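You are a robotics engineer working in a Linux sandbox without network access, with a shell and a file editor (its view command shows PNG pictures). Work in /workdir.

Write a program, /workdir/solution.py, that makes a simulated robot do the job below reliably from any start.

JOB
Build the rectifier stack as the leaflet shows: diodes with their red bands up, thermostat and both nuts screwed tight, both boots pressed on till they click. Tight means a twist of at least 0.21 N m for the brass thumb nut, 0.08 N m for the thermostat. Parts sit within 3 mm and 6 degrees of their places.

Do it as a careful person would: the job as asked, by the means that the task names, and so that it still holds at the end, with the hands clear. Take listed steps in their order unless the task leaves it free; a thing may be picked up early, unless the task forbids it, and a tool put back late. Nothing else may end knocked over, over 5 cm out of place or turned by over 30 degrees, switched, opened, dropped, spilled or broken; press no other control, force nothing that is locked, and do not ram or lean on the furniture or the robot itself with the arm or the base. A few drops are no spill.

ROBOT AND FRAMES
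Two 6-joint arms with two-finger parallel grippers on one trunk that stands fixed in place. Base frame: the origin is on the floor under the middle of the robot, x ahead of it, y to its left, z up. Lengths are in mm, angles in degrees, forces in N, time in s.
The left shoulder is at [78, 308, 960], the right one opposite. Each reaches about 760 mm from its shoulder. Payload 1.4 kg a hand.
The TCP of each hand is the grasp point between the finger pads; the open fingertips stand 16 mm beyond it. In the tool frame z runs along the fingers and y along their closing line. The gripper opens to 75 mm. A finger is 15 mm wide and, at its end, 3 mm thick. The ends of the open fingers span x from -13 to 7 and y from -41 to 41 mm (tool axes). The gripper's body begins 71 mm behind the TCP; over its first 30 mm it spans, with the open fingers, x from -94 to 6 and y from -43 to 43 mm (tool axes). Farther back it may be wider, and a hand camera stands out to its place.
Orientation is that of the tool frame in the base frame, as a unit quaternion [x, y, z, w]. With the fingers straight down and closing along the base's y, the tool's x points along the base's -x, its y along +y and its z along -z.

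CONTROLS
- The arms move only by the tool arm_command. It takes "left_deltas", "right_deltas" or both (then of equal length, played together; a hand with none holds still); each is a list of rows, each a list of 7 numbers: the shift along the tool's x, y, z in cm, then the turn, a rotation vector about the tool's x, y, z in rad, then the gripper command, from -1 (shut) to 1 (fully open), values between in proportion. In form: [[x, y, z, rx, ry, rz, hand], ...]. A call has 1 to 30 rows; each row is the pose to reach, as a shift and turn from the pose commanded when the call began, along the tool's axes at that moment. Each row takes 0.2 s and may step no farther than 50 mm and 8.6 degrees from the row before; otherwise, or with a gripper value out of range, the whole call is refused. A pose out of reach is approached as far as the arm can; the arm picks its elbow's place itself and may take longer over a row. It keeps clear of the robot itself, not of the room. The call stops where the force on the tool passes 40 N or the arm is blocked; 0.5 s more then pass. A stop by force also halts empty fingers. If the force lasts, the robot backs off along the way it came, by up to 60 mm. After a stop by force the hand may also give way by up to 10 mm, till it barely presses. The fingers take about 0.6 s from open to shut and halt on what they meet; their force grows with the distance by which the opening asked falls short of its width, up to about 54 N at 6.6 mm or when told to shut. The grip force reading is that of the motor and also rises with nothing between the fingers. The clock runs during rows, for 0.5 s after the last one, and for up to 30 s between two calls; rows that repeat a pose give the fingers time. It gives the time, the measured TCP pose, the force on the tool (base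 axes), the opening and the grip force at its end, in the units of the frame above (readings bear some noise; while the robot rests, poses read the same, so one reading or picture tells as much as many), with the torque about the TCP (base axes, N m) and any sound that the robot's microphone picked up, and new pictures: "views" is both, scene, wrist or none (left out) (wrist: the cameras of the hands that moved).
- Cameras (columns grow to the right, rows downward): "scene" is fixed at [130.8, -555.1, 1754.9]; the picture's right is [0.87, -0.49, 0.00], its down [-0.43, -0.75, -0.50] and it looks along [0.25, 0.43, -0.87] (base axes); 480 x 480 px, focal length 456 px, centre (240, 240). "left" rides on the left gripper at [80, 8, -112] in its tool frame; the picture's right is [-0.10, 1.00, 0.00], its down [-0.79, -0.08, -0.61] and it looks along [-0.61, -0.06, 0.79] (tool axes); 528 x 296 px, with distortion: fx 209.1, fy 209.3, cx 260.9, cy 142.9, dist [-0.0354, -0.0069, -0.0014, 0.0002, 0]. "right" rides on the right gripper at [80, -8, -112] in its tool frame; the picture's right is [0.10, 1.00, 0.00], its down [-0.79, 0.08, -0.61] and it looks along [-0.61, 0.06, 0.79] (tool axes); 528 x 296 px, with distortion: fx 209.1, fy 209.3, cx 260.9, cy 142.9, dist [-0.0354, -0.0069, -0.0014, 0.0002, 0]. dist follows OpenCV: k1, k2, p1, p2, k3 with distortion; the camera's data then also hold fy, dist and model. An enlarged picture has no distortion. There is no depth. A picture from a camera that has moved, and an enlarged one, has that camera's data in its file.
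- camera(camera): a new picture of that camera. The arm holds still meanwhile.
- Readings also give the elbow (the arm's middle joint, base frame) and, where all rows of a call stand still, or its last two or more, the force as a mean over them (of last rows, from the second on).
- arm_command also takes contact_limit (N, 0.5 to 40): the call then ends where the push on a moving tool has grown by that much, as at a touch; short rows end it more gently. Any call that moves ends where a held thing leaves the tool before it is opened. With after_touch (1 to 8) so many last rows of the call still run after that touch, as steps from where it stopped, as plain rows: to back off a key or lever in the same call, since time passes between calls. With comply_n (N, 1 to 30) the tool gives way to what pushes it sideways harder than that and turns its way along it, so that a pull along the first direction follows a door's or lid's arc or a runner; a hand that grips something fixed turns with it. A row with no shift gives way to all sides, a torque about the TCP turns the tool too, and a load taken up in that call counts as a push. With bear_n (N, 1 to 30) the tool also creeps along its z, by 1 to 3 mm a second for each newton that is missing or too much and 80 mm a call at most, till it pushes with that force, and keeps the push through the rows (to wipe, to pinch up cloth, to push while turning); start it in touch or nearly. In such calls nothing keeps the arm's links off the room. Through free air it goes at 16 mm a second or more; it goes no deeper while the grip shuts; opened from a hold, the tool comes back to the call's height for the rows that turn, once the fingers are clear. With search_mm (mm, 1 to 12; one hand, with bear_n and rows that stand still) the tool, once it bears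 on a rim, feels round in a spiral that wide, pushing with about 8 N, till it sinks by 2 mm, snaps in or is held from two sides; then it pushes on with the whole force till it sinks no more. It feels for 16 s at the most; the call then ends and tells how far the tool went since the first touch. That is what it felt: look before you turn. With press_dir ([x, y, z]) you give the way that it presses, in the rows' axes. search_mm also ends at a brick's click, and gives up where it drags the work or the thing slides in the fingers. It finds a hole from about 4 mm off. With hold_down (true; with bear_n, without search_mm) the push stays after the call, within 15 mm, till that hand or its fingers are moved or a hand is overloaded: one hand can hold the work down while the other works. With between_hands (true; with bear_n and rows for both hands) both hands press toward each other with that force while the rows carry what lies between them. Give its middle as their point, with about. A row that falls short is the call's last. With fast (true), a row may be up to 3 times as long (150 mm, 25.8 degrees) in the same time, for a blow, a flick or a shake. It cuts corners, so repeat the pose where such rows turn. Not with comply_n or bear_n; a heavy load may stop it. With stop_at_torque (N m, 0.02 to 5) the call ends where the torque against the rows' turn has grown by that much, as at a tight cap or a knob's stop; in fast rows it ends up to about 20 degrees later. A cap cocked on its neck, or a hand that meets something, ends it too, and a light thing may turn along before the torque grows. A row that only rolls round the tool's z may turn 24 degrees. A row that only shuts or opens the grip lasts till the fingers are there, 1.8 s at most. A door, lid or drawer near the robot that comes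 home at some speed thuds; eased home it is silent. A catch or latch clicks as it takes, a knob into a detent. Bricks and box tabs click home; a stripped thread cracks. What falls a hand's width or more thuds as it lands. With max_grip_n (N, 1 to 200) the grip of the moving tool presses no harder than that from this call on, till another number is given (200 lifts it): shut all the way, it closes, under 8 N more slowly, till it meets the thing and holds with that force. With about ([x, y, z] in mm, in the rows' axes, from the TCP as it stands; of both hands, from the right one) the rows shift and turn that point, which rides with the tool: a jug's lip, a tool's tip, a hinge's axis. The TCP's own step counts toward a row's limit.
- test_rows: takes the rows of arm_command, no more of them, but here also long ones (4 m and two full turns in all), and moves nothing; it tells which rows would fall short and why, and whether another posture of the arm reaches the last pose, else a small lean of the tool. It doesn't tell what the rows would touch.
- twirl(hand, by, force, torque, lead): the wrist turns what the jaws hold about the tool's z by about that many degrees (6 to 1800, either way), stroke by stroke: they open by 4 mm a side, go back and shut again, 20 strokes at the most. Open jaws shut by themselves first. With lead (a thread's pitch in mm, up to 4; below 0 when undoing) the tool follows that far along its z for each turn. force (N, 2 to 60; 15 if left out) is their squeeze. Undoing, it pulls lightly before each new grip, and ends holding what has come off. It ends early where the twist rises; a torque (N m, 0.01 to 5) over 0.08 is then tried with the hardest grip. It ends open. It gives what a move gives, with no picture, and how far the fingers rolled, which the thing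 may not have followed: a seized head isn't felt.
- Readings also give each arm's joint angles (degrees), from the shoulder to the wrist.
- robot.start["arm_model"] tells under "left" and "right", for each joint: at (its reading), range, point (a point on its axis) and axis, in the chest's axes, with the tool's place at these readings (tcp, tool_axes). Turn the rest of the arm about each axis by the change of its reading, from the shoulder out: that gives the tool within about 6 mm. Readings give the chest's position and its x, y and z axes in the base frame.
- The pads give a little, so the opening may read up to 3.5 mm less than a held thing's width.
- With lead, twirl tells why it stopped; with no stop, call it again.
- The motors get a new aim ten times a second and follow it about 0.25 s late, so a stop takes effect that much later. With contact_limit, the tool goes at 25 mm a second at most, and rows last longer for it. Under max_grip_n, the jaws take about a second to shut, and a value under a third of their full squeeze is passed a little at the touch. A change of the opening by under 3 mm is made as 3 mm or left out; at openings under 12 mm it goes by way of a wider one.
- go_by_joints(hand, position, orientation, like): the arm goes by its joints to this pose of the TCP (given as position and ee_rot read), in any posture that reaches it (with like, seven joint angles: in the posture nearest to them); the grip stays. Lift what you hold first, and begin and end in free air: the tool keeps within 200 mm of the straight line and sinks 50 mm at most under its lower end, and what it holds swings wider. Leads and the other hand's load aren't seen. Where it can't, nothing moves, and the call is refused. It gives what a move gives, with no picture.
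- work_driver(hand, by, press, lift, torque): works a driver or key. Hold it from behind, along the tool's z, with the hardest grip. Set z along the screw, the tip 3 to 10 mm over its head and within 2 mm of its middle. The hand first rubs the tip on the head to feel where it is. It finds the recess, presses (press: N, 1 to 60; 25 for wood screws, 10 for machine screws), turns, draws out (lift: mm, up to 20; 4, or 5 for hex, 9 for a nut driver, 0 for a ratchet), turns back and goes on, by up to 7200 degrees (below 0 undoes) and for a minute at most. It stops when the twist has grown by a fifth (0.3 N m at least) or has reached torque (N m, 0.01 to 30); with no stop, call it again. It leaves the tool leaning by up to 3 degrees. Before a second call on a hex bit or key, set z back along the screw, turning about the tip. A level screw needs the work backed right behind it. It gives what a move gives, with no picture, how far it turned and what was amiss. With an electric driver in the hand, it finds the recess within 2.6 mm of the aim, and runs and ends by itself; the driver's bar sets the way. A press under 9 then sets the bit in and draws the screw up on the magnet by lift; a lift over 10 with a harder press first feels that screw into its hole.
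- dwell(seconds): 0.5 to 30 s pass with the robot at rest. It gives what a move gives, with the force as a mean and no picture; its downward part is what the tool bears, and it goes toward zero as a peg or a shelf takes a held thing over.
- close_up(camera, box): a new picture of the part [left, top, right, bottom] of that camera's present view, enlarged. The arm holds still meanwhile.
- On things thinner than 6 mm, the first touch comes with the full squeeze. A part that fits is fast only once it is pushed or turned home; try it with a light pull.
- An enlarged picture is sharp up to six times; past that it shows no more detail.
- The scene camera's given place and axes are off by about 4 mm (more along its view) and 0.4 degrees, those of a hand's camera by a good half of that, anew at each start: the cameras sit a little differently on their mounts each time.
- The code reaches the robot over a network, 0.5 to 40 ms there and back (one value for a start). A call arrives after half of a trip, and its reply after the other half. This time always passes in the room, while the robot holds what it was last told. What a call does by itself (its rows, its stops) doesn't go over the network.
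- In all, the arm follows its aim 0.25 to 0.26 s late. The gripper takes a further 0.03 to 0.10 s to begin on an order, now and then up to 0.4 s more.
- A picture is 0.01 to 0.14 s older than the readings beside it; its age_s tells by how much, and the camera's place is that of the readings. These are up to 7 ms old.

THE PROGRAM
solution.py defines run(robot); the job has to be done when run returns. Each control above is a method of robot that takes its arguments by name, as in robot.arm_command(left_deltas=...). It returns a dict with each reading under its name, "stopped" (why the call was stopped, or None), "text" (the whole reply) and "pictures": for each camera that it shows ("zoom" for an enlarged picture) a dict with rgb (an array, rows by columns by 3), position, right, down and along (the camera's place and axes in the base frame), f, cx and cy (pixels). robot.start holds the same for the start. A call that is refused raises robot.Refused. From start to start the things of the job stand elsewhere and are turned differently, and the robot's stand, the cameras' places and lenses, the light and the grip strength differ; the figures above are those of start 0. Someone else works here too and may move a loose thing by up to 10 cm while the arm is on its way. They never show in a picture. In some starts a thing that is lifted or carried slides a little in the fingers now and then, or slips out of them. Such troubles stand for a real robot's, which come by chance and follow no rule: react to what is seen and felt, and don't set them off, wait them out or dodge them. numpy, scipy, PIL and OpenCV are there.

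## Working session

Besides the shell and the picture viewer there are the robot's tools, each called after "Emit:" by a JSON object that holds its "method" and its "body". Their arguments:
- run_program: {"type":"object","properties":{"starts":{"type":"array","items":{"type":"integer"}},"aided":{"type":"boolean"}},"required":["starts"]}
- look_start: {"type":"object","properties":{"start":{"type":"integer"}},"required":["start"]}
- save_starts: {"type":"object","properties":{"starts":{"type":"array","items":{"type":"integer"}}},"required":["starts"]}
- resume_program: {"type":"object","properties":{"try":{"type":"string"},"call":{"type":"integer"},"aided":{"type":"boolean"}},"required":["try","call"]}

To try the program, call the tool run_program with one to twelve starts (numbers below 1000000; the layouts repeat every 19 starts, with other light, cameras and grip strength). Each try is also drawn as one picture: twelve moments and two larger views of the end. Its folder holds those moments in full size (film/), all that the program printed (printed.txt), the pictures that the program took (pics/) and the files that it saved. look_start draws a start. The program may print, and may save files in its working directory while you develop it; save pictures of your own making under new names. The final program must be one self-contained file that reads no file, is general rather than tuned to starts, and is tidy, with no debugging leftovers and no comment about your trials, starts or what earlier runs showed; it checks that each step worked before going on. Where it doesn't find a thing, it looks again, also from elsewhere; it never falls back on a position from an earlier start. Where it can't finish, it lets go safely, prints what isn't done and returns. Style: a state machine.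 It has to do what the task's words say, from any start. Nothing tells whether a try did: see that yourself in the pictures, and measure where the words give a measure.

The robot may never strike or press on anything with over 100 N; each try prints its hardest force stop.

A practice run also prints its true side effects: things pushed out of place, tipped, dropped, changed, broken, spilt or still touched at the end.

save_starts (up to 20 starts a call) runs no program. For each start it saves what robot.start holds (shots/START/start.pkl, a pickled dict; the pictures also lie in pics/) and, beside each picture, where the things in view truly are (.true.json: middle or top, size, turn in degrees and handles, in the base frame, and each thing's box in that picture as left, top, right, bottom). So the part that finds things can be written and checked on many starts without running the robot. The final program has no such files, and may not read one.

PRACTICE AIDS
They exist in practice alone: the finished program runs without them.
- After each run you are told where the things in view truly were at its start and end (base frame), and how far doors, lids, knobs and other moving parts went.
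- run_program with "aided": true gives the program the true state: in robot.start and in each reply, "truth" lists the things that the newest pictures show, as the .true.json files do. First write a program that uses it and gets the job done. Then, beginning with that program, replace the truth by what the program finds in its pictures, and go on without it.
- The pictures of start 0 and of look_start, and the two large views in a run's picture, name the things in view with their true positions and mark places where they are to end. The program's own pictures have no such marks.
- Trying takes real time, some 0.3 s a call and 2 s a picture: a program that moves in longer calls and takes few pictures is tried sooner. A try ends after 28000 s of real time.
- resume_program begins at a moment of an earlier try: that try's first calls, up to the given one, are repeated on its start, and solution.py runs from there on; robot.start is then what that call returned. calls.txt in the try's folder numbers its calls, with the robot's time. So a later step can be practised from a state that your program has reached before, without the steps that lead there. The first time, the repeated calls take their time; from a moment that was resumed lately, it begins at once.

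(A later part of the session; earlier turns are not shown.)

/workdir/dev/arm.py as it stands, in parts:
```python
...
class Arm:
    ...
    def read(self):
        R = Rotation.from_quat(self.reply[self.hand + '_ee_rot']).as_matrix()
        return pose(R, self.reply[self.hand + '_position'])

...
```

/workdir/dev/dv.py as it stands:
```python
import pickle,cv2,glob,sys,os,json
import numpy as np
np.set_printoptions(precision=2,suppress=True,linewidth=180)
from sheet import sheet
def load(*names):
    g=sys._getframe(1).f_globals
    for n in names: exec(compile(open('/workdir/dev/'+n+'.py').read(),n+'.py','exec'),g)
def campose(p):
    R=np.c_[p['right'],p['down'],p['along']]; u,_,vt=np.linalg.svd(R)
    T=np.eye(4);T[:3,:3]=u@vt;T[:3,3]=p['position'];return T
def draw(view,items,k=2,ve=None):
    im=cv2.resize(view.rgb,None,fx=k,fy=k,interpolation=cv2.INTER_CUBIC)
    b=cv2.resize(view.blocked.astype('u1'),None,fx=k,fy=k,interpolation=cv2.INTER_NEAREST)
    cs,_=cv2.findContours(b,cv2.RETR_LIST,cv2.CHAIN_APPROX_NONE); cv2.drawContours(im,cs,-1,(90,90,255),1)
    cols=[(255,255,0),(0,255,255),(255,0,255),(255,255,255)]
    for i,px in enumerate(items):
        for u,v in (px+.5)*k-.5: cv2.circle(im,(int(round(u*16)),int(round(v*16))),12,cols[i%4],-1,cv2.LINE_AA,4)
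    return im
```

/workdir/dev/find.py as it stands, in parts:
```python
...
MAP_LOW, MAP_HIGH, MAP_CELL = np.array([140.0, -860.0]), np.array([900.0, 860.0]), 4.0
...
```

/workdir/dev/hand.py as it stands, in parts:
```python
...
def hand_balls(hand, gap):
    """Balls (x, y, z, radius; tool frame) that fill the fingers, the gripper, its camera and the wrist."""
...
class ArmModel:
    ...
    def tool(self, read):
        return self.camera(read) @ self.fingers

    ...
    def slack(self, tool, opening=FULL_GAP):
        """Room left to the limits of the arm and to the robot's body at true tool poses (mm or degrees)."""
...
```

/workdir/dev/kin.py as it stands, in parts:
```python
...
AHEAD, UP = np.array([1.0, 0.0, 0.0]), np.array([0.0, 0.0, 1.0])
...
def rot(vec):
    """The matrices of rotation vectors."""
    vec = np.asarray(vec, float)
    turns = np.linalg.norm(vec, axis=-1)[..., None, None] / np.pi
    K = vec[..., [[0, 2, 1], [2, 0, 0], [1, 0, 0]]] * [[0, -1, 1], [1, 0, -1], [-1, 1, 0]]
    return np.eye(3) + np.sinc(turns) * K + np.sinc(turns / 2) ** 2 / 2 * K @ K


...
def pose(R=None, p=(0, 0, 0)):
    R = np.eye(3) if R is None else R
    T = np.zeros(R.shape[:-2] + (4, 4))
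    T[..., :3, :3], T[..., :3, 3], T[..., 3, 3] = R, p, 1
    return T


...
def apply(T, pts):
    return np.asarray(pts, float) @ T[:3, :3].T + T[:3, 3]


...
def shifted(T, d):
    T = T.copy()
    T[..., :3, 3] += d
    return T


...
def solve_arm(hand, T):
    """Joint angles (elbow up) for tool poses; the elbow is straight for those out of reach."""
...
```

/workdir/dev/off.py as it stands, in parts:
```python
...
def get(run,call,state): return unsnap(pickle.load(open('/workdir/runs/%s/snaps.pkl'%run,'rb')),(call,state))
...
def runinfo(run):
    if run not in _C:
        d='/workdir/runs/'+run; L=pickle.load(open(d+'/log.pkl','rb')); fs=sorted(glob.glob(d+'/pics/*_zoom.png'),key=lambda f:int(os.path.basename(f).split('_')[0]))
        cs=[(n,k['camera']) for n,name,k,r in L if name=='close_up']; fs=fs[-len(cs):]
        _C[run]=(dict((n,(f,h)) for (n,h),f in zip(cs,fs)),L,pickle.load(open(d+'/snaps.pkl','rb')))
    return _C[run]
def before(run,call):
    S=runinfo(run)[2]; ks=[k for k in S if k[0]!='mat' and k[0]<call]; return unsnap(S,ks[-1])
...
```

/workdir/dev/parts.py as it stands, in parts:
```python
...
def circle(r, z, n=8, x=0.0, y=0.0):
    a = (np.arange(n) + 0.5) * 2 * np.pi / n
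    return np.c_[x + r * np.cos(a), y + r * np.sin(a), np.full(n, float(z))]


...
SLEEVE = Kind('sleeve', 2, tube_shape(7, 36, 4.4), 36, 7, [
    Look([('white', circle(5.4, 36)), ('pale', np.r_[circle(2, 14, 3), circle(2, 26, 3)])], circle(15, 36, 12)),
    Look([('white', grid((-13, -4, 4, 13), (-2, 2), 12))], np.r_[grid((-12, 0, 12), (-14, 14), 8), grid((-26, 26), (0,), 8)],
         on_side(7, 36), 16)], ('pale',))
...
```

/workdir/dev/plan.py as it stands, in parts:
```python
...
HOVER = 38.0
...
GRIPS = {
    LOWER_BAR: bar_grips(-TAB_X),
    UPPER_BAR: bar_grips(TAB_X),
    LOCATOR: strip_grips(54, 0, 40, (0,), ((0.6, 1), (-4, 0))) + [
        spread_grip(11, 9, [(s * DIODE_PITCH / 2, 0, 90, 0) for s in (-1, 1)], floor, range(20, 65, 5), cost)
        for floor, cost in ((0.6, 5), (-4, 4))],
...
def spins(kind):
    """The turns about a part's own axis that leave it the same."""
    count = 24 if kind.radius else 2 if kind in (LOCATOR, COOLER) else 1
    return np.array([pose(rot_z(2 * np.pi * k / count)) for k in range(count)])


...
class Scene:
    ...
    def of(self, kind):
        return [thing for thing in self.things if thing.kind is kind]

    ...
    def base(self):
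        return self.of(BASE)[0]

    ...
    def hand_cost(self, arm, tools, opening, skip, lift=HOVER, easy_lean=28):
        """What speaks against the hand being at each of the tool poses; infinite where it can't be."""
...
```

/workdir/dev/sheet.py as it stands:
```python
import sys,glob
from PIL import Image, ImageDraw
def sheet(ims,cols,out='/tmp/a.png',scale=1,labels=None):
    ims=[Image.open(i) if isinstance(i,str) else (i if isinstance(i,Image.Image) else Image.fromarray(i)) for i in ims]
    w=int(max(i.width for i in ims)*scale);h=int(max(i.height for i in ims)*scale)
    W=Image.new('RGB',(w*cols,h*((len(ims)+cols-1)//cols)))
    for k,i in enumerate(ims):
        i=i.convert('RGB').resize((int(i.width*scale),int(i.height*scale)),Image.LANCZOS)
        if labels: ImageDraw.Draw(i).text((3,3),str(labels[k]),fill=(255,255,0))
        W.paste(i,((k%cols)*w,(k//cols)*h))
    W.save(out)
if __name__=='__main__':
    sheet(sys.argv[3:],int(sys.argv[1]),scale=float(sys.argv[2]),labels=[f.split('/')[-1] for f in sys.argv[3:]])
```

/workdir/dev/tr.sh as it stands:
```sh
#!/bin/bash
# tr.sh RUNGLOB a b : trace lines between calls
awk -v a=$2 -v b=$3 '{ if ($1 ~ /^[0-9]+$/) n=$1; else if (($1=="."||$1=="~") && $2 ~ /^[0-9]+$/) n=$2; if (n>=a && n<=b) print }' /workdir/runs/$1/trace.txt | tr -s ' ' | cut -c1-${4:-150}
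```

Emit:
{"method": "run_program", "body": {"starts": [118,120,125,126]}}

```text
start 118: the program ran to its end; ended at 664 s after 335 calls; force stops 0; side effects: none; picture: runs/040_start118/film.png
truly, at the start (base frame, mm): lower heat sink middle [406.0, 220.0, 785.0], turned 114.0 degrees; lower bus bar middle [495.0, 500.0, 752.0], turned -92.0 degrees; upper bus bar middle [581.0, -158.0, 744.0], turned -17.0 degrees; diode locator middle [585.0, 216.0, 745.0], turned -80.0 degrees; disc diode middle [238.0, 655.0, 740.0], turned 171.0 degrees; disc diode middle [287.0, 566.0, 740.0], turned 129.0 degrees; disc diode middle [494.0, 679.0, 740.0], turned -67.0 degrees; upper heat sink middle [738.0, 589.0, 748.0], turned 137.0 degrees; stud sleeve middle [180.0, 52.0, 748.0], turned -116.0 degrees; insulating collar middle [529.0, 35.0, 734.0], turned -159.0 degrees; thrust washer middle [538.0, -317.0, 743.0], turned -59.0 degrees; stud sleeve middle [306.0, 29.0, 748.0], turned -86.0 degrees; insulating collar middle [399.0, -304.0, 734.0], turned 156.0 degrees; thrust washer middle [582.0, -290.0, 743.0], turned -59.0 degrees; blue terminal boot middle [195.0, 592.0, 739.0], turned 72.0 degrees; red terminal boot middle [609.0, 379.0, 739.0], turned -145.0 degrees
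truly, at the end (base frame, mm): lower heat sink middle [343.0, 137.0, 785.0], turned 153.0 degrees; lower bus bar middle [495.0, 500.0, 752.0], turned -92.0 degrees; upper bus bar middle [581.0, -158.0, 744.0], turned -17.0 degrees; diode locator middle [585.0, 216.0, 745.0], turned -80.0 degrees; disc diode middle [238.0, 655.0, 740.0], turned 171.0 degrees; disc diode middle [287.0, 566.0, 740.0], turned 129.0 degrees; disc diode middle [494.0, 679.0, 740.0], turned -67.0 degrees; upper heat sink middle [738.0, 589.0, 748.0], turned 137.0 degrees; stud sleeve middle [180.0, 52.0, 748.0], turned -116.0 degrees; insulating collar middle [529.0, 35.0, 734.0], turned -159.0 degrees; thrust washer middle [538.0, -317.0, 743.0], turned -59.0 degrees; stud sleeve middle [429.0, 93.0, 793.0], turned -39.0 degrees; insulating collar middle [399.0, -304.0, 734.0], turned 156.0 degrees; thrust washer middle [582.0, -290.0, 743.0], turned -59.0 degrees; red terminal boot middle [609.0, 379.0, 739.0], turned -145.0 degrees; brass thumb nut middle [349.0, -242.0, 737.0], turned -29.0 degrees
Stopped: no grasp was found for the sleeve.
Not done: sleeve, lower bar, locator, diode, diode, diode, upper bar, upper heat sink, collar, collar, washer, washer, nut, nut, nut, blue boot, red boot

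start 120: the program ran to its end; ended at 996 s after 427 calls; force stops 1, the hardest at 53 N; side effects: none; picture: runs/040_start120/film.png
truly, at the start (base frame, mm): lower heat sink middle [575.0, 157.0, 785.0], turned 91.0 degrees; lower bus bar middle [613.0, 437.0, 752.0], turned -85.0 degrees; upper bus bar middle [399.0, -175.0, 740.0], turned 81.0 degrees; diode locator middle [710.0, 147.0, 745.0], turned -87.0 degrees; disc diode middle [331.0, 290.0, 740.0], turned -56.0 degrees; disc diode middle [419.0, 351.0, 740.0], turned -91.0 degrees; disc diode middle [313.0, 598.0, 740.0], turned 60.0 degrees; upper heat sink middle [735.0, 443.0, 748.0], turned -90.0 degrees; stud sleeve middle [474.0, 170.0, 748.0], turned -161.0 degrees; insulating collar middle [656.0, -6.0, 734.0], turned 113.0 degrees; thrust washer middle [539.0, -308.0, 743.0], turned -101.0 degrees; stud sleeve middle [783.0, -276.0, 748.0], turned 130.0 degrees; insulating collar middle [410.0, 123.0, 734.0], turned 8.0 degrees; thrust washer middle [590.0, -318.0, 743.0], turned -101.0 degrees; blue terminal boot middle [649.0, 591.0, 739.0], turned -141.0 degrees; red terminal boot middle [426.0, 554.0, 739.0], turned 90.0 degrees
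truly, at the end (base frame, mm): lower heat sink middle [356.0, 79.0, 785.0], turned 93.0 degrees; lower bus bar middle [613.0, 437.0, 752.0], turned -85.0 degrees; upper bus bar middle [399.0, -175.0, 740.0], turned 81.0 degrees; diode locator middle [710.0, 147.0, 745.0], turned -87.0 degrees; disc diode middle [331.0, 290.0, 740.0], turned -56.0 degrees; disc diode middle [419.0, 351.0, 740.0], turned -91.0 degrees; disc diode middle [313.0, 598.0, 740.0], turned 60.0 degrees; upper heat sink middle [735.0, 443.0, 748.0], turned -90.0 degrees; stud sleeve middle [284.0, 481.0, 748.0], turned -11.0 degrees; insulating collar middle [656.0, -6.0, 734.0], turned 113.0 degrees; thrust washer middle [539.0, -308.0, 743.0], turned -101.0 degrees; stud sleeve middle [730.0, -123.0, 737.0], turned 65.0 degrees; insulating collar middle [364.0, 443.0, 734.0], turned 23.0 degrees; thrust washer middle [590.0, -318.0, 743.0], turned -101.0 degrees; blue terminal boot middle [649.0, 591.0, 739.0], turned -141.0 degrees; red terminal boot middle [426.0, 554.0, 739.0], turned 90.0 degrees
Stopped: the sleeve could not be made out.
Not done: sleeve, sleeve, lower bar, locator, diode, diode, diode, upper bar, upper heat sink, collar, collar, washer, washer, nut, nut, nut, blue boot, red boot

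start 125: the program ran to its end; ended at 1880 s after 900 calls; force stops 0; side effects: none; picture: runs/040_start125/film.png
truly, at the start (base frame, mm): lower heat sink middle [513.0, 81.0, 785.0], turned 87.0 degrees; lower bus bar middle [555.0, 384.0, 752.0], turned -90.0 degrees; upper bus bar middle [566.0, -373.0, 746.0], turned -6.0 degrees; diode locator middle [654.0, 60.0, 745.0], turned -84.0 degrees; disc diode middle [664.0, 253.0, 740.0], turned 150.0 degrees; disc diode middle [378.0, 343.0, 740.0], turned 82.0 degrees; disc diode middle [416.0, 259.0, 740.0], turned -7.0 degrees; upper heat sink middle [724.0, 506.0, 748.0], turned 107.0 degrees; stud sleeve middle [521.0, -78.0, 748.0], turned 149.0 degrees; insulating collar middle [354.0, -31.0, 734.0], turned -173.0 degrees; thrust washer middle [466.0, -411.0, 743.0], turned -62.0 degrees; stud sleeve middle [328.0, 29.0, 748.0], turned -17.0 degrees; thrust washer middle [512.0, -386.0, 743.0], turned -62.0 degrees; blue terminal boot middle [480.0, 573.0, 739.0], turned 138.0 degrees; red terminal boot middle [466.0, 509.0, 739.0], turned 19.0 degrees; brass thumb nut middle [288.0, -56.0, 737.0], turned -108.0 degrees
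truly, at the end (base frame, mm): lower heat sink middle [364.0, 36.0, 785.0], turned 147.0 degrees; lower bus bar middle [382.0, 66.0, 785.0], turned 147.0 degrees; upper bus bar middle [381.0, 64.0, 810.0], turned 147.0 degrees; diode locator middle [363.0, 37.0, 782.0], turned 147.0 degrees; disc diode middle [407.0, 9.0, 789.0], turned 93.0 degrees; disc diode middle [363.0, 38.0, 789.0], turned -40.0 degrees; upper heat sink middle [362.0, 36.0, 821.0], turned -33.0 degrees; stud sleeve middle [445.0, -16.0, 793.0], turned 158.0 degrees; insulating collar middle [445.0, -17.0, 818.0], turned -174.0 degrees; thrust washer middle [282.0, 89.0, 822.0], turned 26.0 degrees; stud sleeve middle [282.0, 89.0, 793.0], turned -22.0 degrees; insulating collar middle [282.0, 89.0, 816.0], turned -99.0 degrees; thrust washer middle [445.0, -16.0, 824.0], turned -98.0 degrees; blue terminal boot middle [453.0, 73.0, 791.0], turned 53.0 degrees; red terminal boot middle [359.0, 132.0, 815.0], turned 88.0 degrees; brass thumb nut middle [445.0, -17.0, 832.0], turned -75.0 degrees
The rectifier stack is built.

start 126: the program ran to its end; ended at 1625 s after 793 calls; force stops 0; side effects: none; picture: runs/040_start126/film.png
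truly, at the start (base frame, mm): lower heat sink middle [402.0, -93.0, 785.0], turned -1.0 degrees; lower bus bar middle [482.0, 153.0, 752.0], turned -114.0 degrees; upper bus bar middle [556.0, -569.0, 746.0], turned -93.0 degrees; diode locator middle [604.0, -175.0, 745.0], turned -107.0 degrees; disc diode middle [462.0, 408.0, 740.0], turned -144.0 degrees; disc diode middle [632.0, 381.0, 740.0], turned 159.0 degrees; disc diode middle [298.0, 260.0, 740.0], turned -82.0 degrees; upper heat sink middle [632.0, 177.0, 748.0], turned -94.0 degrees; stud sleeve middle [603.0, -423.0, 748.0], turned -164.0 degrees; insulating collar middle [286.0, -498.0, 734.0], turned 128.0 degrees; thrust washer middle [430.0, -595.0, 743.0], turned -92.0 degrees; stud sleeve middle [331.0, -330.0, 748.0], turned -6.0 degrees; thrust washer middle [482.0, -597.0, 743.0], turned -92.0 degrees; blue terminal boot middle [249.0, 85.0, 739.0], turned -128.0 degrees; red terminal boot middle [350.0, 144.0, 739.0], turned -2.0 degrees; brass thumb nut middle [412.0, -300.0, 737.0], turned 67.0 degrees
truly, at the end (base frame, mm): lower heat sink middle [358.0, -59.0, 785.0], turned 9.0 degrees; lower bus bar middle [362.0, -92.0, 785.0], turned 9.0 degrees; upper bus bar middle [362.0, -92.0, 809.0], turned 8.0 degrees; diode locator middle [358.0, -58.0, 782.0], turned -171.0 degrees; disc diode middle [305.0, -65.0, 789.0], turned 179.0 degrees; disc diode middle [410.0, -49.0, 789.0], turned 122.0 degrees; disc diode middle [358.0, -57.0, 789.0], turned -29.0 degrees; upper heat sink middle [357.0, -59.0, 821.0], turned -171.0 degrees; stud sleeve middle [454.0, -44.0, 793.0], turned -115.0 degrees; insulating collar middle [262.0, -73.0, 817.0], turned 102.0 degrees; thrust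 washer middle [262.0, -73.0, 822.0], turned -15.0 degrees; stud sleeve middle [262.0, -73.0, 793.0], turned -3.0 degrees; insulating collar middle [454.0, -45.0, 816.0], turned 120.0 degrees; thrust washer middle [454.0, -44.0, 822.0], turned 3.0 degrees; blue terminal boot middle [313.0, -144.0, 791.0], turned 145.0 degrees; red terminal boot middle [424.0, -127.0, 814.0], turned -91.0 degrees
The rectifier stack is built.
```

```bash
cd /workdir/dev; ./sum.sh '040*118' all | cut -c1-200 | tail -40; echo; grep -v "^   \.\|^   ~" ../runs/040*120/trace.txt | cut -c1-150 | awk '/^[0-9]/{printf "%s%s",(NR>1?" | ":""),$1" "$2; next}{printf " {%s}",$0}' | tr -s ' ' | cut -c1-6000
```

```text
== 040_start118
  177 thermostat: 98SURVE 98TOW 109rel CHECK0.80 181 [-0.04 0.06 2.1] -0.72 0.50 CHECK0.74 182 [-0.18 -0.12 -0.42] -0.22 0.29
  200 sleeve: CHECK0.63 97 [-0.48 0.17 -0.40] -0.71 1.0
   sleeve: 200SURVE 243SURVE 287SURVE !no grasp was found for the sleeve
  END 335 cpu 150.2

0 FIND_BASE | 42 CALIBRATE | 95 SURVEY { found lowerh[576,154]0.00 locato[710,142]0.86 upperb[367,-174]0.72 upperh[738,437]0.71 lowerb[649,435]0.64 nut[740,-227]0.86 diode[422,348]0.86 nut} { cpu 27.8} | 95 SITE_BASE { base [576 154 730] 90.8 [1 [-200.0 -50.0 0.00]]} | 95 PLAN { move relay left lean 9 w 28 cost 4.0 from [411 121 730] r 394 to [370 440 730]} | 95 INSPECT | 98 GRASP | 103 CARRY | 104 SET_DOWN | 111 SITE_BASE { base [576 154 730] 90.8 [1 [-200.0 -50.0 0.00]]} | 111 PLAN { move relay right lean 10 w 22 cost 4.1 from [395 17 740] r 471 lying to [440 -280 741]} | 111 INSPECT | 115 GRASP | 119 CARRY | 120 SET_DOWN | 127 SITE_BASE { base [576 154 730] 90.8 [1 [-200.0 -50.0 0.00]]} | 127 PLAN { move relay left lean 9 w 14 cost 4.2 from [476 168 730] r 436 to [290 480 730]} | 127 INSPECT | 132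 GRASP | 136 CARRY | 137 SET_DOWN | 144 SITE_BASE { base [576 154 730] 90.8 [1 [-200.0 -50.0 0.00]]} | 144 TOW | 154 SITE_BASE { base [459 127 730] 134.1 [-1 [-180.0 -75.0 0.00]]} | 154 TOW | 164 SITE_BASE { base [357 79 730] 92.5 None} | 164 CHOOSE_PART | 164 PLAN { move relay right lean 11 w 22 cost 13.5 from [438 -278 740] r 389 lying to [270 -310 741]} | 164 INSPECT | 168 GRASP | 172 CARRY | 173 SET_DOWN | 180 PLAN { move build left lean 49 w 22 cost 9.1 from [277 -310 740] r 638 lying to [410 81 775]} { cpu 8.1} | 180 INSPECT | 186 GRASP | 190 CARRY | 193 ALIGN | 195 INSERT | 197 LOWER | 200 VERIFY { CHECK 0.85 183 [0.08 0.63 3.7] -1.1 0.77 } | 202 SCREW | 229 VERIFY { CHECK 0.78 181 [0.05 -0.23 0.29] -0.41 0.11 } | 231 CHOOSE_PART | 231 PLAN { move rake right lean 56 w 0 cost -3.6 from [788 -281 730] r 728 to [708 -281 730]} | 231 INSPECT { TROUBLE stopped in row 24 (right hand): the force on the tool passed its limit at 53 N (the readings are from after the stop); the commanded pose i} | 234 RECOVER | 237 SEARCH { at [785 -282 730] 0.71} | 242 PLAN { move rake right lean 52 w 0 cost -3.7 from [785 -282 730] r 725 to [705 -282 730]} | 242 INSPECT | 244 RAKE | 250 SEARCH { at [760 -274 737] lying 0.70} | 255 PLAN { move rake right lean 52 w 0 cost -4.0 from [760 -274 737] r 718 lying to [680 -274 737]} | 255 INSPECT | 257 RAKE | 263 SEARCH { at [739 -160 737] lying 0.67} | 268 PLAN { move rake right lean 47 w 0 cost -4.3 from [739 -160 737] r 711 lying to [661 -180 737]} | 268 INSPECT | 270 RAKE | 276 SEARCH { at [740 -163 737] lying 0.72} | 281 PLAN { move rake right lean 56 w 0 cost -4.3 from [740 -163 737] r 711 lying to [663 -184 737]} | 281 INSPECT | 283 RAKE | 290 SEARCH { at [778 -179 737] lying 0.61} | 295 PLAN { move rake right lean 50 w 0 cost -4.4 from [778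 -179 737] r 710 lying to [701 -200 737]} | 295 INSPECT | 297 RAKE | 303 SEARCH { at [738 -151 737] lying 0.67} | 308 PLAN { move rake right lean 52 w 0 cost -4.3 from [738 -151 737] r 711 lying to [660 -171 737]} | 308 INSPECT | 310 RAKE | 316 SEARCH { at [733 -137 737] lying 0.62} | 321 PLAN { move rake right lean 50 w 0 cost -4.5 from [733 -137 737] r 707 lying to [655 -157 737]} | 321 INSPECT | 323 RAKE | 330 SEARCH { at [731 -133 737] lying 0.60} | 335 PLAN { move rake right lean 44 w 0 cost -4.5 from [731 -133 737] r 706 lying to [654 -153 737]} | 335 INSPECT | 337 RAKE | 343 SEARCH { at [730 -125 737] lying 0.69} | 348 PLAN { move rake right lean 50 w 0 cost -4.5 from [730 -125 737] r 708 lying to [653 -145 737]} | 348 INSPECT | 350 RAKE | 357 SEARCH { at [761 -136 737] lying 0.59} | 362 PLAN { move rake right lean 50 w 0 cost -4.7 from [761 -136 737] r 704 lying to [684 -156 737]} | 362 INSPECT | 364 RAKE | 370 SEARCH { at [720 -128 737] lying 0.63} | 375 PLAN { move rake right lean 41 w 0 cost -4.9 from [720 -128 737] r 697 lying to [643 -148 737]} | 375 INSPECT | 377 RAKE | 384 SEARCH { at [713 -125 737] lying 0.66} | 389 PLAN { move rake right lean 50 w 0 cost -5.2 from [713 -125 737] r 690 lying to [636 -146 737]} | 389 INSPECT | 391 RAKE | 398 SEARCH { at [720 -113 737] lying 0.60} | 403 PLAN { move rake right lean 47 w 0 cost -4.6 from [720 -113 737] r 699 lying to [651 -153 737]} | 403 INSPECT | 405 RAKE | 411 SEARCH { at [717 -116 737] lying 0.61} | 416 PLAN { move rake right lean 50 w 0 cost -4.7 from [717 -116 737] r 696 lying to [648 -156 737]} | 416 INSPECT | 418 RAKE | 424 SEARCH { at [648 -156 737] lying 0.61} { TROUBLE the sleeve could not be made out} | 424 FINISH {END 427 cpu 168.0}
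```

View /workdir/runs/040_start120/film.png

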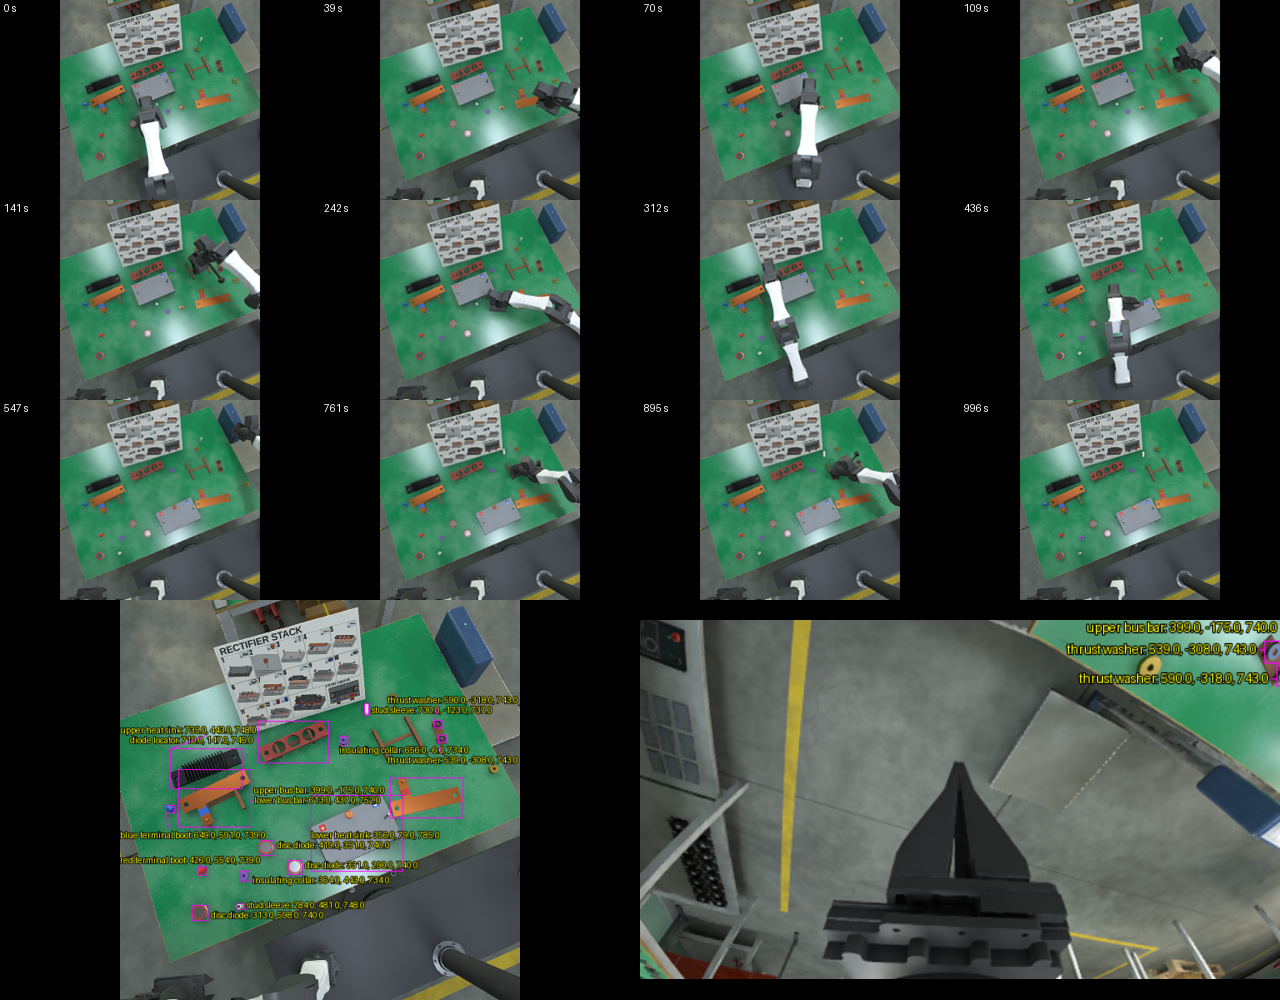

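```bash
cd /workdir/dev; sed -n '/the arm/,$p' kin.py | tail -62; ./tr.sh '040*120' 231 237 330 | head; ./tr.sh '040*120' 242 285 170 | grep "rake\|look_at"
```

```text
 ~ 231 look_at_base 0.82/0.82 n173 d [0.66 -0.07 0.70] r [-0.02 0.08 -0.08]
 ~ 231 look_at_seat 0.78/0.78 n181 d [0.25 0.06 -0.41] r [0.03 0.03 -0.00]
 CHECK 0.78 181 [0.05 -0.23 0.29] -0.41 0.11 
231 CHOOSE_PART 
231 PLAN sleeve
 move rake right lean 56 w 0 cost -3.6 from [788 -281 730] r 728 to [708 -281 730]
231 INSPECT sleeve
 . anchor 233 was [0.54 -0.10 -0.72] now [0.10 -0.50 0.30] 
 . 234 r follow_route z 853.4 lag [-105.3 -195.3 34.7] [3.7 18.1 -32.2] F [2 -1 1] tq -0.03 gap 0.00 stopped in row 24 (right hand): the force on the tool passed its limit at 53 N (the readings are from after the stop); the commanded pose is now the measured one
 TROUBLE stopped in row 24 (right hand): the force on the tool passed its limit at 53 N (the readings are from after the stop); the commanded pose is now the measured one
 move rake right lean 52 w 0 cost -3.7 from [785 -282 730] r 725 to [705 -282 730]
 ~ 244 look_at 0.70/0.71 n141 d [-2.5 2.7 1.4] r [0.67 -0.28 -0.09]
 . 245 r rake z 779.0 lag [0.01 -0.53 0.45] [-0.10 -0.20 0.10] F [-6 0 3] tq 0.05 gap 0.00 
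 . 246 r rake z 776.9 lag [12.6 -1.3 17.8] [-0.60 -4.1 -0.10] F [8 -1 2] tq -0.03 gap 0.00 
 . 247 r rake z 758.2 lag [-0.82 -1.2 -1.5] [-0.20 0.20 -0.20] F [4 -1 -1] tq -0.02 gap 0.00 
 . 248 r rake z 778.6 lag [0.15 -0.54 0.04] [-0.10 0.10 0.00] F [-1 0 1] tq -0.03 gap 0.00 
 move rake right lean 52 w 0 cost -4.0 from [760 -274 737] r 718 lying to [680 -274 737]
 ~ 257 look_at 0.72/0.74 n183 d [-2.1 0.43 1.9] r [-0.16 0.95 1.0]
 . 258 r rake z 758.4 lag [-0.13 -1.4 0.93] [0.00 0.20 -0.10] F [-6 0 2] tq -0.06 gap 0.00 
 . 259 r rake z 753.7 lag [12.3 -1.4 15.1] [-0.20 -4.0 -0.30] F [-4 0 4] tq 0.03 gap 0.00 
 . 260 r rake z 745.3 lag [6.4 -0.26 6.6] [-0.10 -2.4 0.30] F [4 0 0] tq -0.02 gap 0.00 
 . 261 r rake z 757.3 lag [-0.28 -0.59 -0.12] [0.00 0.20 -0.00] F [-3 0 2] tq 0.00 gap 0.00 
 move rake right lean 47 w 0 cost -4.3 from [739 -160 737] r 711 lying to [661 -180 737]
 ~ 270 look_at 0.74/0.75 n151 d [-2.6 2.7 1.1] r [-0.05 0.32 0.25]
 . 271 r rake z 756.9 lag [0.48 -0.37 0.46] [-0.10 -0.20 0.20] F [-3 -1 1] tq 0.05 gap 0.00 
 . 272 r rake z 754.3 lag [12.9 2.4 15.8] [0.40 -3.9 0.20] F [0 0 2] tq -0.03 gap 0.00 
 . 273 r rake z 744.4 lag [7.0 1.7 5.7] [-0.00 -2.1 0.60] F [5 1 -1] tq 0.01 gap 0.00 
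 . 274 r rake z 755.9 lag [-0.36 0.33 -0.64] [-0.20 0.10 0.00] F [5 1 -2] tq 0.04 gap 0.00 
 move rake right lean 56 w 0 cost -4.3 from [740 -163 737] r 711 lying to [663 -184 737]
 ~ 283 look_at 0.77/0.78 n170 d [-0.24 -2.1 1.4] r [-0.06 0.29 0.06]
 ~ 283 look_at 0.77/0.78 n140 d [-0.22 -2.1 1.4] r [-0.30 1.4 0.06]
 . 284 r rake z 760.3 lag [-0.10 0.23 1.9] [0.00 0.20 -0.20] F [0 0 0] tq -0.01 gap 0.00 
 . 285 r rake z 745.5 lag [4.1 1.2 4.9] [0.30 -1.5 0.30] F [3 1 2] tq 0.01 gap 0.00 
```

```bash
cd /workdir/dev; tail -n 68 kin.py; cat > /tmp/t.py <<'E'
exec(open('/workdir/dev/off.py').read())
run='040_start120'; P,L,S=runinfo(run)
n,name,k,r=[l for l in L if l[0]==234][0]
j=before(run,234); a=j.arms[1]; T0=a.commanded
prev=[l for l in L if l[0]==233][0][3]; a.reply=prev; T0=a.read()
for i,row in enumerate(k['right_deltas']):
    T=T0@pose(rot(np.array(row[3:6])),np.array(row[:3])*10); t=a.model.tool(T); q=solve_arm('right',T)
    b=hand_balls('right',0); print(i+1,t[:3,3].round(),np.degrees(q).round(),(apply(t,b[:,:3])[:,2]-b[:,3]).min().round(),apply(t,b[:,:3])[(apply(t,b[:,:3])[:,2]-b[:,3]).argmin()].round()) if i>17 else 0
print(r['right_position'],r['right_joint angles'])
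E
python3 /tmp/t.py
```

```text
def tool_rot(heading, lean=0.0, roll=0.0):
    """Fingers down, the camera looking along `heading`; `lean` tips the fingers that way."""
    return rot_z(heading) @ rot_y(-lean) @ rot_x(roll) @ DOWN


# -------------------------------------------------------------- kinematics

SIDE = {'left': 1.0, 'right': -1.0}
SHOULDER_Z = 960.0
UPPER_ARM = 264.0
FOREARM = float(np.hypot(245.0, 60.0))
FOREARM_BEND = float(np.arctan2(60.0, 245.0))
JOINT_LOW = np.radians([-148, -88, 2, -88, 2, -118])
JOINT_HIGH = np.radians([173, 118, 175, 88, 178, 118])
WRIST_IN_TOOL = np.array([-44.0, 0.0, -166.3])


def arm_base(hand):
    return np.array([60.0, 300.0 * SIDE[hand], SHOULDER_Z])


def arm_chain(hand, q):
    """Joint points, joint axes and the tool's pose for six joint angles."""
    s = SIDE[hand]
    offsets = ((0, 0, 0), (20, 0, 0), (0, 0, 264), (245, 0, 60), (0, 0, -74), (0, 0, -35.3))
    own_axes = np.array([(0, 0, -s), (0, 1, 0), (0, 1, 0), (0, 1, 0), (s, 0, 0), (0, 0, s)])
    turns = rot((q - np.radians([0, 0, 90, 90, 90, 0]))[..., None] * own_axes)
    R, p = np.eye(3), arm_base(hand)
    points, axes = [], []
    for k in range(6):
        p = p + R @ offsets[k]
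        points.append(p)
        axes.append(R @ own_axes[k])
        R = R @ turns[..., k, :, :]
    return points, axes, pose(R @ DOWN, p + R @ [-44.0, 0, -131.0])


def solve_arm(hand, T):
    """Joint angles (elbow up) for tool poses; the elbow is straight for those out of reach."""
    s = SIDE[hand]
    wrist = T[..., :3, :3] @ WRIST_IN_TOOL + T[..., :3, 3] - arm_base(hand)
    azimuth = np.arctan2(wrist[..., 1], wrist[..., 0])
    c, n = np.cos(azimuth)[..., None], np.sin(azimuth)[..., None]
    R = T[..., :3, :3] @ DOWN
    ahead, across = c * R[..., 0, :] + n * R[..., 1, :], c * R[..., 1, :] - n * R[..., 0, :]
    pitch = np.arctan2(ahead[..., 2], R[..., 2, 2])
    roll = -np.arcsin(np.clip(across[..., 2], -1, 1))
    spin = np.arctan2(across[..., 0], across[..., 1])
    r = np.hypot(wrist[..., 0], wrist[..., 1]) - 20 + 74 * np.sin(pitch)
    z = wrist[..., 2] + 74 * np.cos(pitch)
    d = np.hypot(r, z)
    elbow = np.arccos(np.clip((d * d - UPPER_ARM ** 2 - FOREARM ** 2) / (2 * UPPER_ARM * FOREARM), -1, 1))
    q2 = np.arctan2(r, z) - np.arctan2(FOREARM * np.sin(elbow), UPPER_ARM + FOREARM * np.cos(elbow))
    q3 = elbow + FOREARM_BEND
    return np.stack([-s * azimuth, q2, q3, pitch - q2 - q3 + np.pi, np.pi / 2 + s * roll, s * spin], -1)


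def blend(A, B, t):
    """The pose at share t of the straight way from A to B."""
    return pose(A[:3, :3] @ rot(t * rotvec(A[:3, :3].T @ B[:3, :3])), A[:3, 3] + t * (B[:3, 3] - A[:3, 3]))


def apart(A, B):
    """Distance (mm) and angle (degrees) between two poses."""
    cos = (np.trace(A[:3, :3].T @ B[:3, :3]) - 1) / 2
    return np.linalg.norm(A[:3, 3] - B[:3, 3]), np.degrees(np.arccos(np.clip(cos, -1, 1)))
19 [ 640. -522.  870.] [-20.  55.  57.  28.  82. -50.] 854.0 [ 645. -525.  856.]
20 [ 664. -499.  863.] [-17.  57.  55.  25.  82. -52.] 847.0 [ 670. -501.  849.]
21 [ 686. -473.  856.] [-14.  60.  53.  22.  81. -55.] 841.0 [ 693. -476.  842.]
22 [ 707. -446.  849.] [-12.  62.  52.  20.  81. -57.] 834.0 [ 714. -448.  836.]
23 [ 725. -418.  842.] [ -9.  65.  50.  17.  80. -60.] 828.0 [ 733. -420.  829.]
24 [ 741. -388.  836.] [ -6.  67.  48.  14.  80. -62.] 822.0 [ 750. -390.  823.]
25 [ 755. -357.  830.] [ -4.  70.  46.  12.  79. -65.] 816.0 [ 765. -358.  817.]
26 [ 767. -325.  823.] [ -1.  72.  44.   9.  79. -67.] 810.0 [ 777. -326.  812.]
27 [ 775. -298.  819.] [  1.  74.  43.   7.  79. -69.] 806.0 [ 785. -299.  807.]
28 [ 778. -285.  816.] [  2.  75.  42.   6.  78. -70.] 803.0 [ 789. -285.  805.]
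29 [ 778. -285.  816.] [  2.  75.  42.   6.  78. -70.] 803.0 [ 789. -285.  805.]
[672.8, -473.9, 858.1] [-12.5, 60.2, 0.0, 51.2, 28.3, 90.3, -56.7]
```

```bash
cd /workdir/runs; ls 040*120/film | head -20 | tr '\n' ' '; cat > /tmp/t.py <<'E'
exec(open('/workdir/dev/off.py').read())
run='040_start120'; P,L,S=runinfo(run)
j=before(run,234); m=j.scene.open_mat
im=np.clip(m*6,0,255).astype('u1'); im=cv2.cvtColor(im,cv2.COLOR_GRAY2BGR)
def px(p): return tuple(((np.array(p[:2])-MAP_LOW)/MAP_CELL).round().astype(int).tolist())
cv2.circle(im,px((707,-446)),3,(0,0,255),-1); cv2.circle(im,px((785,-282)),3,(0,255,0),-1)
cv2.imwrite('/tmp/m.png',cv2.resize(np.ascontiguousarray(im.transpose(1,0,2)[::-1,::-1]),None,fx=1.4,fy=1.4))
print([ (n,P[n][0].split('/')[-1]) for n in P if 234<n<243])
E
python3 /tmp/t.py; python3 ../dev/sheet.py 2 1.0 040*120/film/*547s.png /tmp/m.png $(ls 040*120/pics/*_zoom.png | awk 'NR==13||NR==14')
```

```text
00_0s.png 01_39s.png 02_70s.png 03_109s.png 04_141s.png 05_242s.png 06_312s.png 07_436s.png 08_547s.png 09_761s.png 10_895s.png 11_996s.png [(238, '278_zoom.png'), (240, '280_zoom.png'), (242, '282_zoom.png')]
```

View /tmp/a.png

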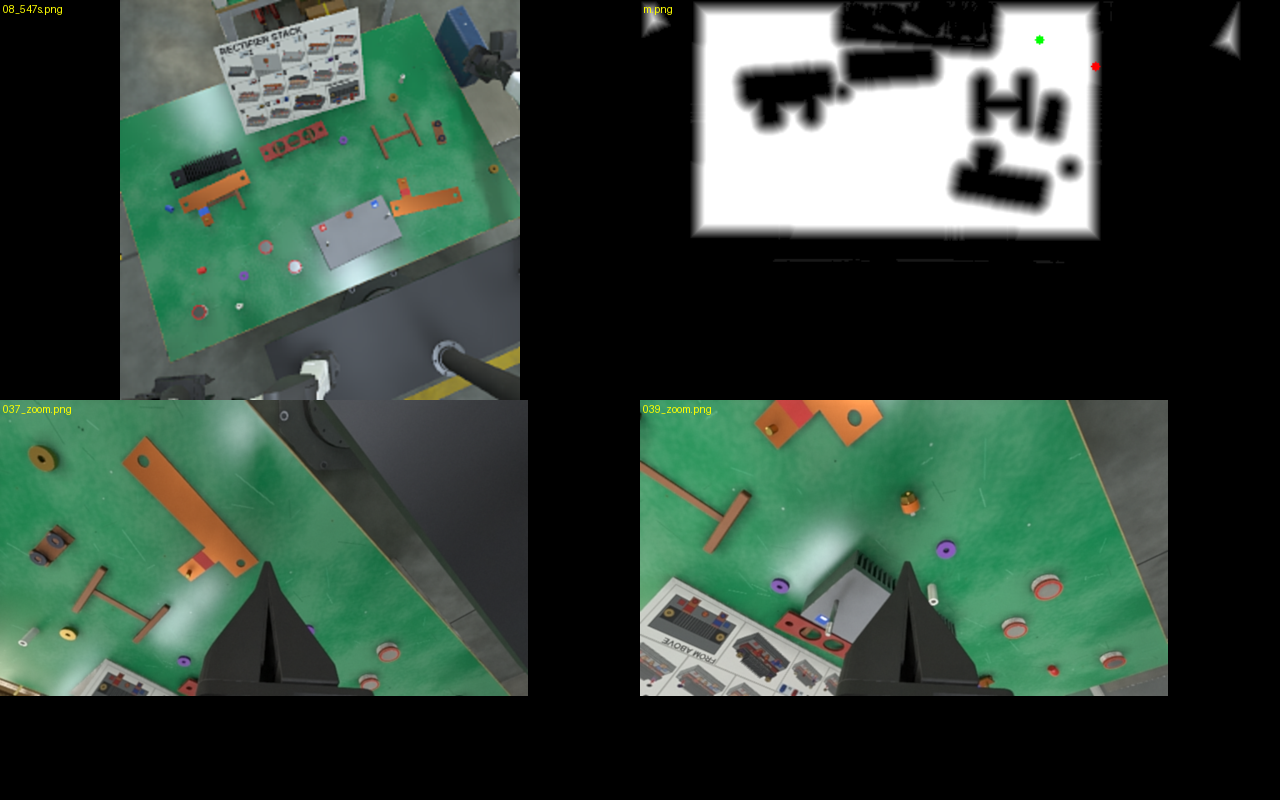

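```bash
cd /workdir/dev; cat > /tmp/t.py <<'E'
exec(open('/workdir/dev/off.py').read())
run='040_start118'; P,L,S=runinfo(run)
for key in ((98,'SITE_BASE'),(200,'PLAN')):
    j=get(run,*key); s=[t for t in j.scene.of(SLEEVE) if t.T[0,3]<220][0]; print(key,s.T[:3,3],j.scene.base.T[:3,3])
    for arm in j.arms:
        g=GRIPS[SLEEVE][0]; tools=((s.T@spins(SLEEVE))[:,None]@g.poses).reshape(-1,4,4)
        ok=tools[:,2,2]<-.25; tools=tools[ok]
        sl=np.minimum(arm.model.slack(tools,g.opening),arm.model.slack(shifted(tools,HOVER*UP),g.opening))
        c=j.scene.hand_cost(arm,tools,g.opening,[s]); c0=j.scene.hand_cost(arm,tools,g.opening,j.scene.things)
        print(arm.hand,sl.max(),(sl>1).sum(),np.isfinite(c).sum(),np.isfinite(c0).sum(),c.min(),c0.min())
        for k in np.argsort(-sl)[:3]: print('   ',sl[k].round(1),np.degrees(solve_arm(arm.hand,tools[k])).round(),tools[k][:3,2].round(2),tools[k][:3,0].round(2),tools[k][:3,3].round(),arm.model.slack(tools[k],g.opening).round(1))
E
python3 /tmp/t.py; grep -n "def spins" -A4 plan.py | head -5; sed -n 1,30p t_body3.py
```

```text
(98, 'SITE_BASE') [174.4   49.39 729.77] [403.33 213.81 730.  ]
left -0.6968658565117529 0 0 0 inf inf
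    -0.7 [ 58.  26. 128.  26.  90.  58.] [-0. -0. -1.] [-1.  0.  0.] [175.  49. 765.] 1.5
    -1.2 [ 55.  28. 125.  30.  86.  55.] [-0.09 -0.   -1.  ] [-1.    0.    0.09] [176.  49. 765.] 6.4
    -1.6 [41. 73. 78. 82. 56. 23.] [-0.87 -0.   -0.5 ] [-0.5   0.    0.87] [185.  49. 764.] 3.3
right -7.5079685972944095 0 0 0 inf inf
    -7.5 [54. 61. 77. 64. 62. 49.] [-0.58 -0.   -0.82] [-0.82  0.    0.58] [180.  49. 763.] 21.4
    -7.5 [55. 57. 82. 59. 66. 51.] [-0.5  -0.   -0.86] [-0.86  0.    0.5 ] [179.  49. 763.] 21.8
    -7.5 [53. 66. 72. 69. 59. 46.] [-0.64 -0.   -0.76] [-0.76  0.    0.64] [181.  49. 762.] 16.8
(200, 'PLAN') [174.4   49.39 729.77] [339.04 131.88 730.  ]
left -0.6968658565117529 0 0 0 inf inf
    -0.7 [ 58.  26. 128.  26.  90.  58.] [-0. -0. -1.] [-1.  0.  0.] [175.  49. 765.] 1.5
    -1.2 [ 55.  28. 125.  30.  86.  55.] [-0.09 -0.   -1.  ] [-1.    0.    0.09] [176.  49. 765.] 6.4
    -1.6 [41. 73. 78. 82. 56. 23.] [-0.87 -0.   -0.5 ] [-0.5   0.    0.87] [185.  49. 764.] 3.3
right -7.5079685972944095 0 0 0 inf inf
    -7.5 [54. 61. 77. 64. 62. 49.] [-0.58 -0.   -0.82] [-0.82  0.    0.58] [180.  49. 763.] 21.4
    -7.5 [55. 57. 82. 59. 66. 51.] [-0.5  -0.   -0.86] [-0.86  0.    0.5 ] [179.  49. 763.] 21.8
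    -7.5 [53. 66. 72. 69. 59. 46.] [-0.64 -0.   -0.76] [-0.76  0.    0.64] [181.  49. 762.] 16.8
103:def spins(kind):
104-    """The turns about a part's own axis that leave it the same."""
105-    count = 24 if kind.radius else 2 if kind in (LOCATOR, COOLER) else 1
106-    return np.array([pose(rot_z(2 * np.pi * k / count)) for k in range(count)])
107-
from dv import *
load('kin','fit','parts','hand','arm','find','plan')
from scipy.optimize import least_squares
B,free=pickle.load(open('body.pkl','rb')); free=np.array(free)
def dist(x,T):
    box=Shape().block(-400,160,-445,445,795,865)
    body=[(a,s*x[3],z) for a in (x[4],x[5]) for s in(-1,1) for z in (x[6],x[7])]
    d=[box.distance(apply_all(T,body)).min(1)-x[8], box.distance(apply_all(T,[(x[9],8,x[10])]))[:,0]-x[11], box.distance(apply_all(T,[(-44,0,x[12])]))[:,0]-x[13],
       box.distance(apply_all(T,[(0,s*30,16) for s in(-1,1)])).min(1)-x[14]]
    return np.array(d)
best=None
for zb in (765,):
    r=least_squares(lambda x:dist(x,B).min(0),[457,zb,888,50,-90,5,-60,-100,35,83,-116,45,-170,70,30],loss='soft_l1',f_scale=1.5)
    e=dist(r.x,B); print(r.x.round(),int(r.cost),np.percentile(e.min(0),[0,2,10,25,50,75,90,98,100]).round(),np.bincount(e.argmin(0)),np.sort(dist(r.x,free).min(0))[:4])
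```

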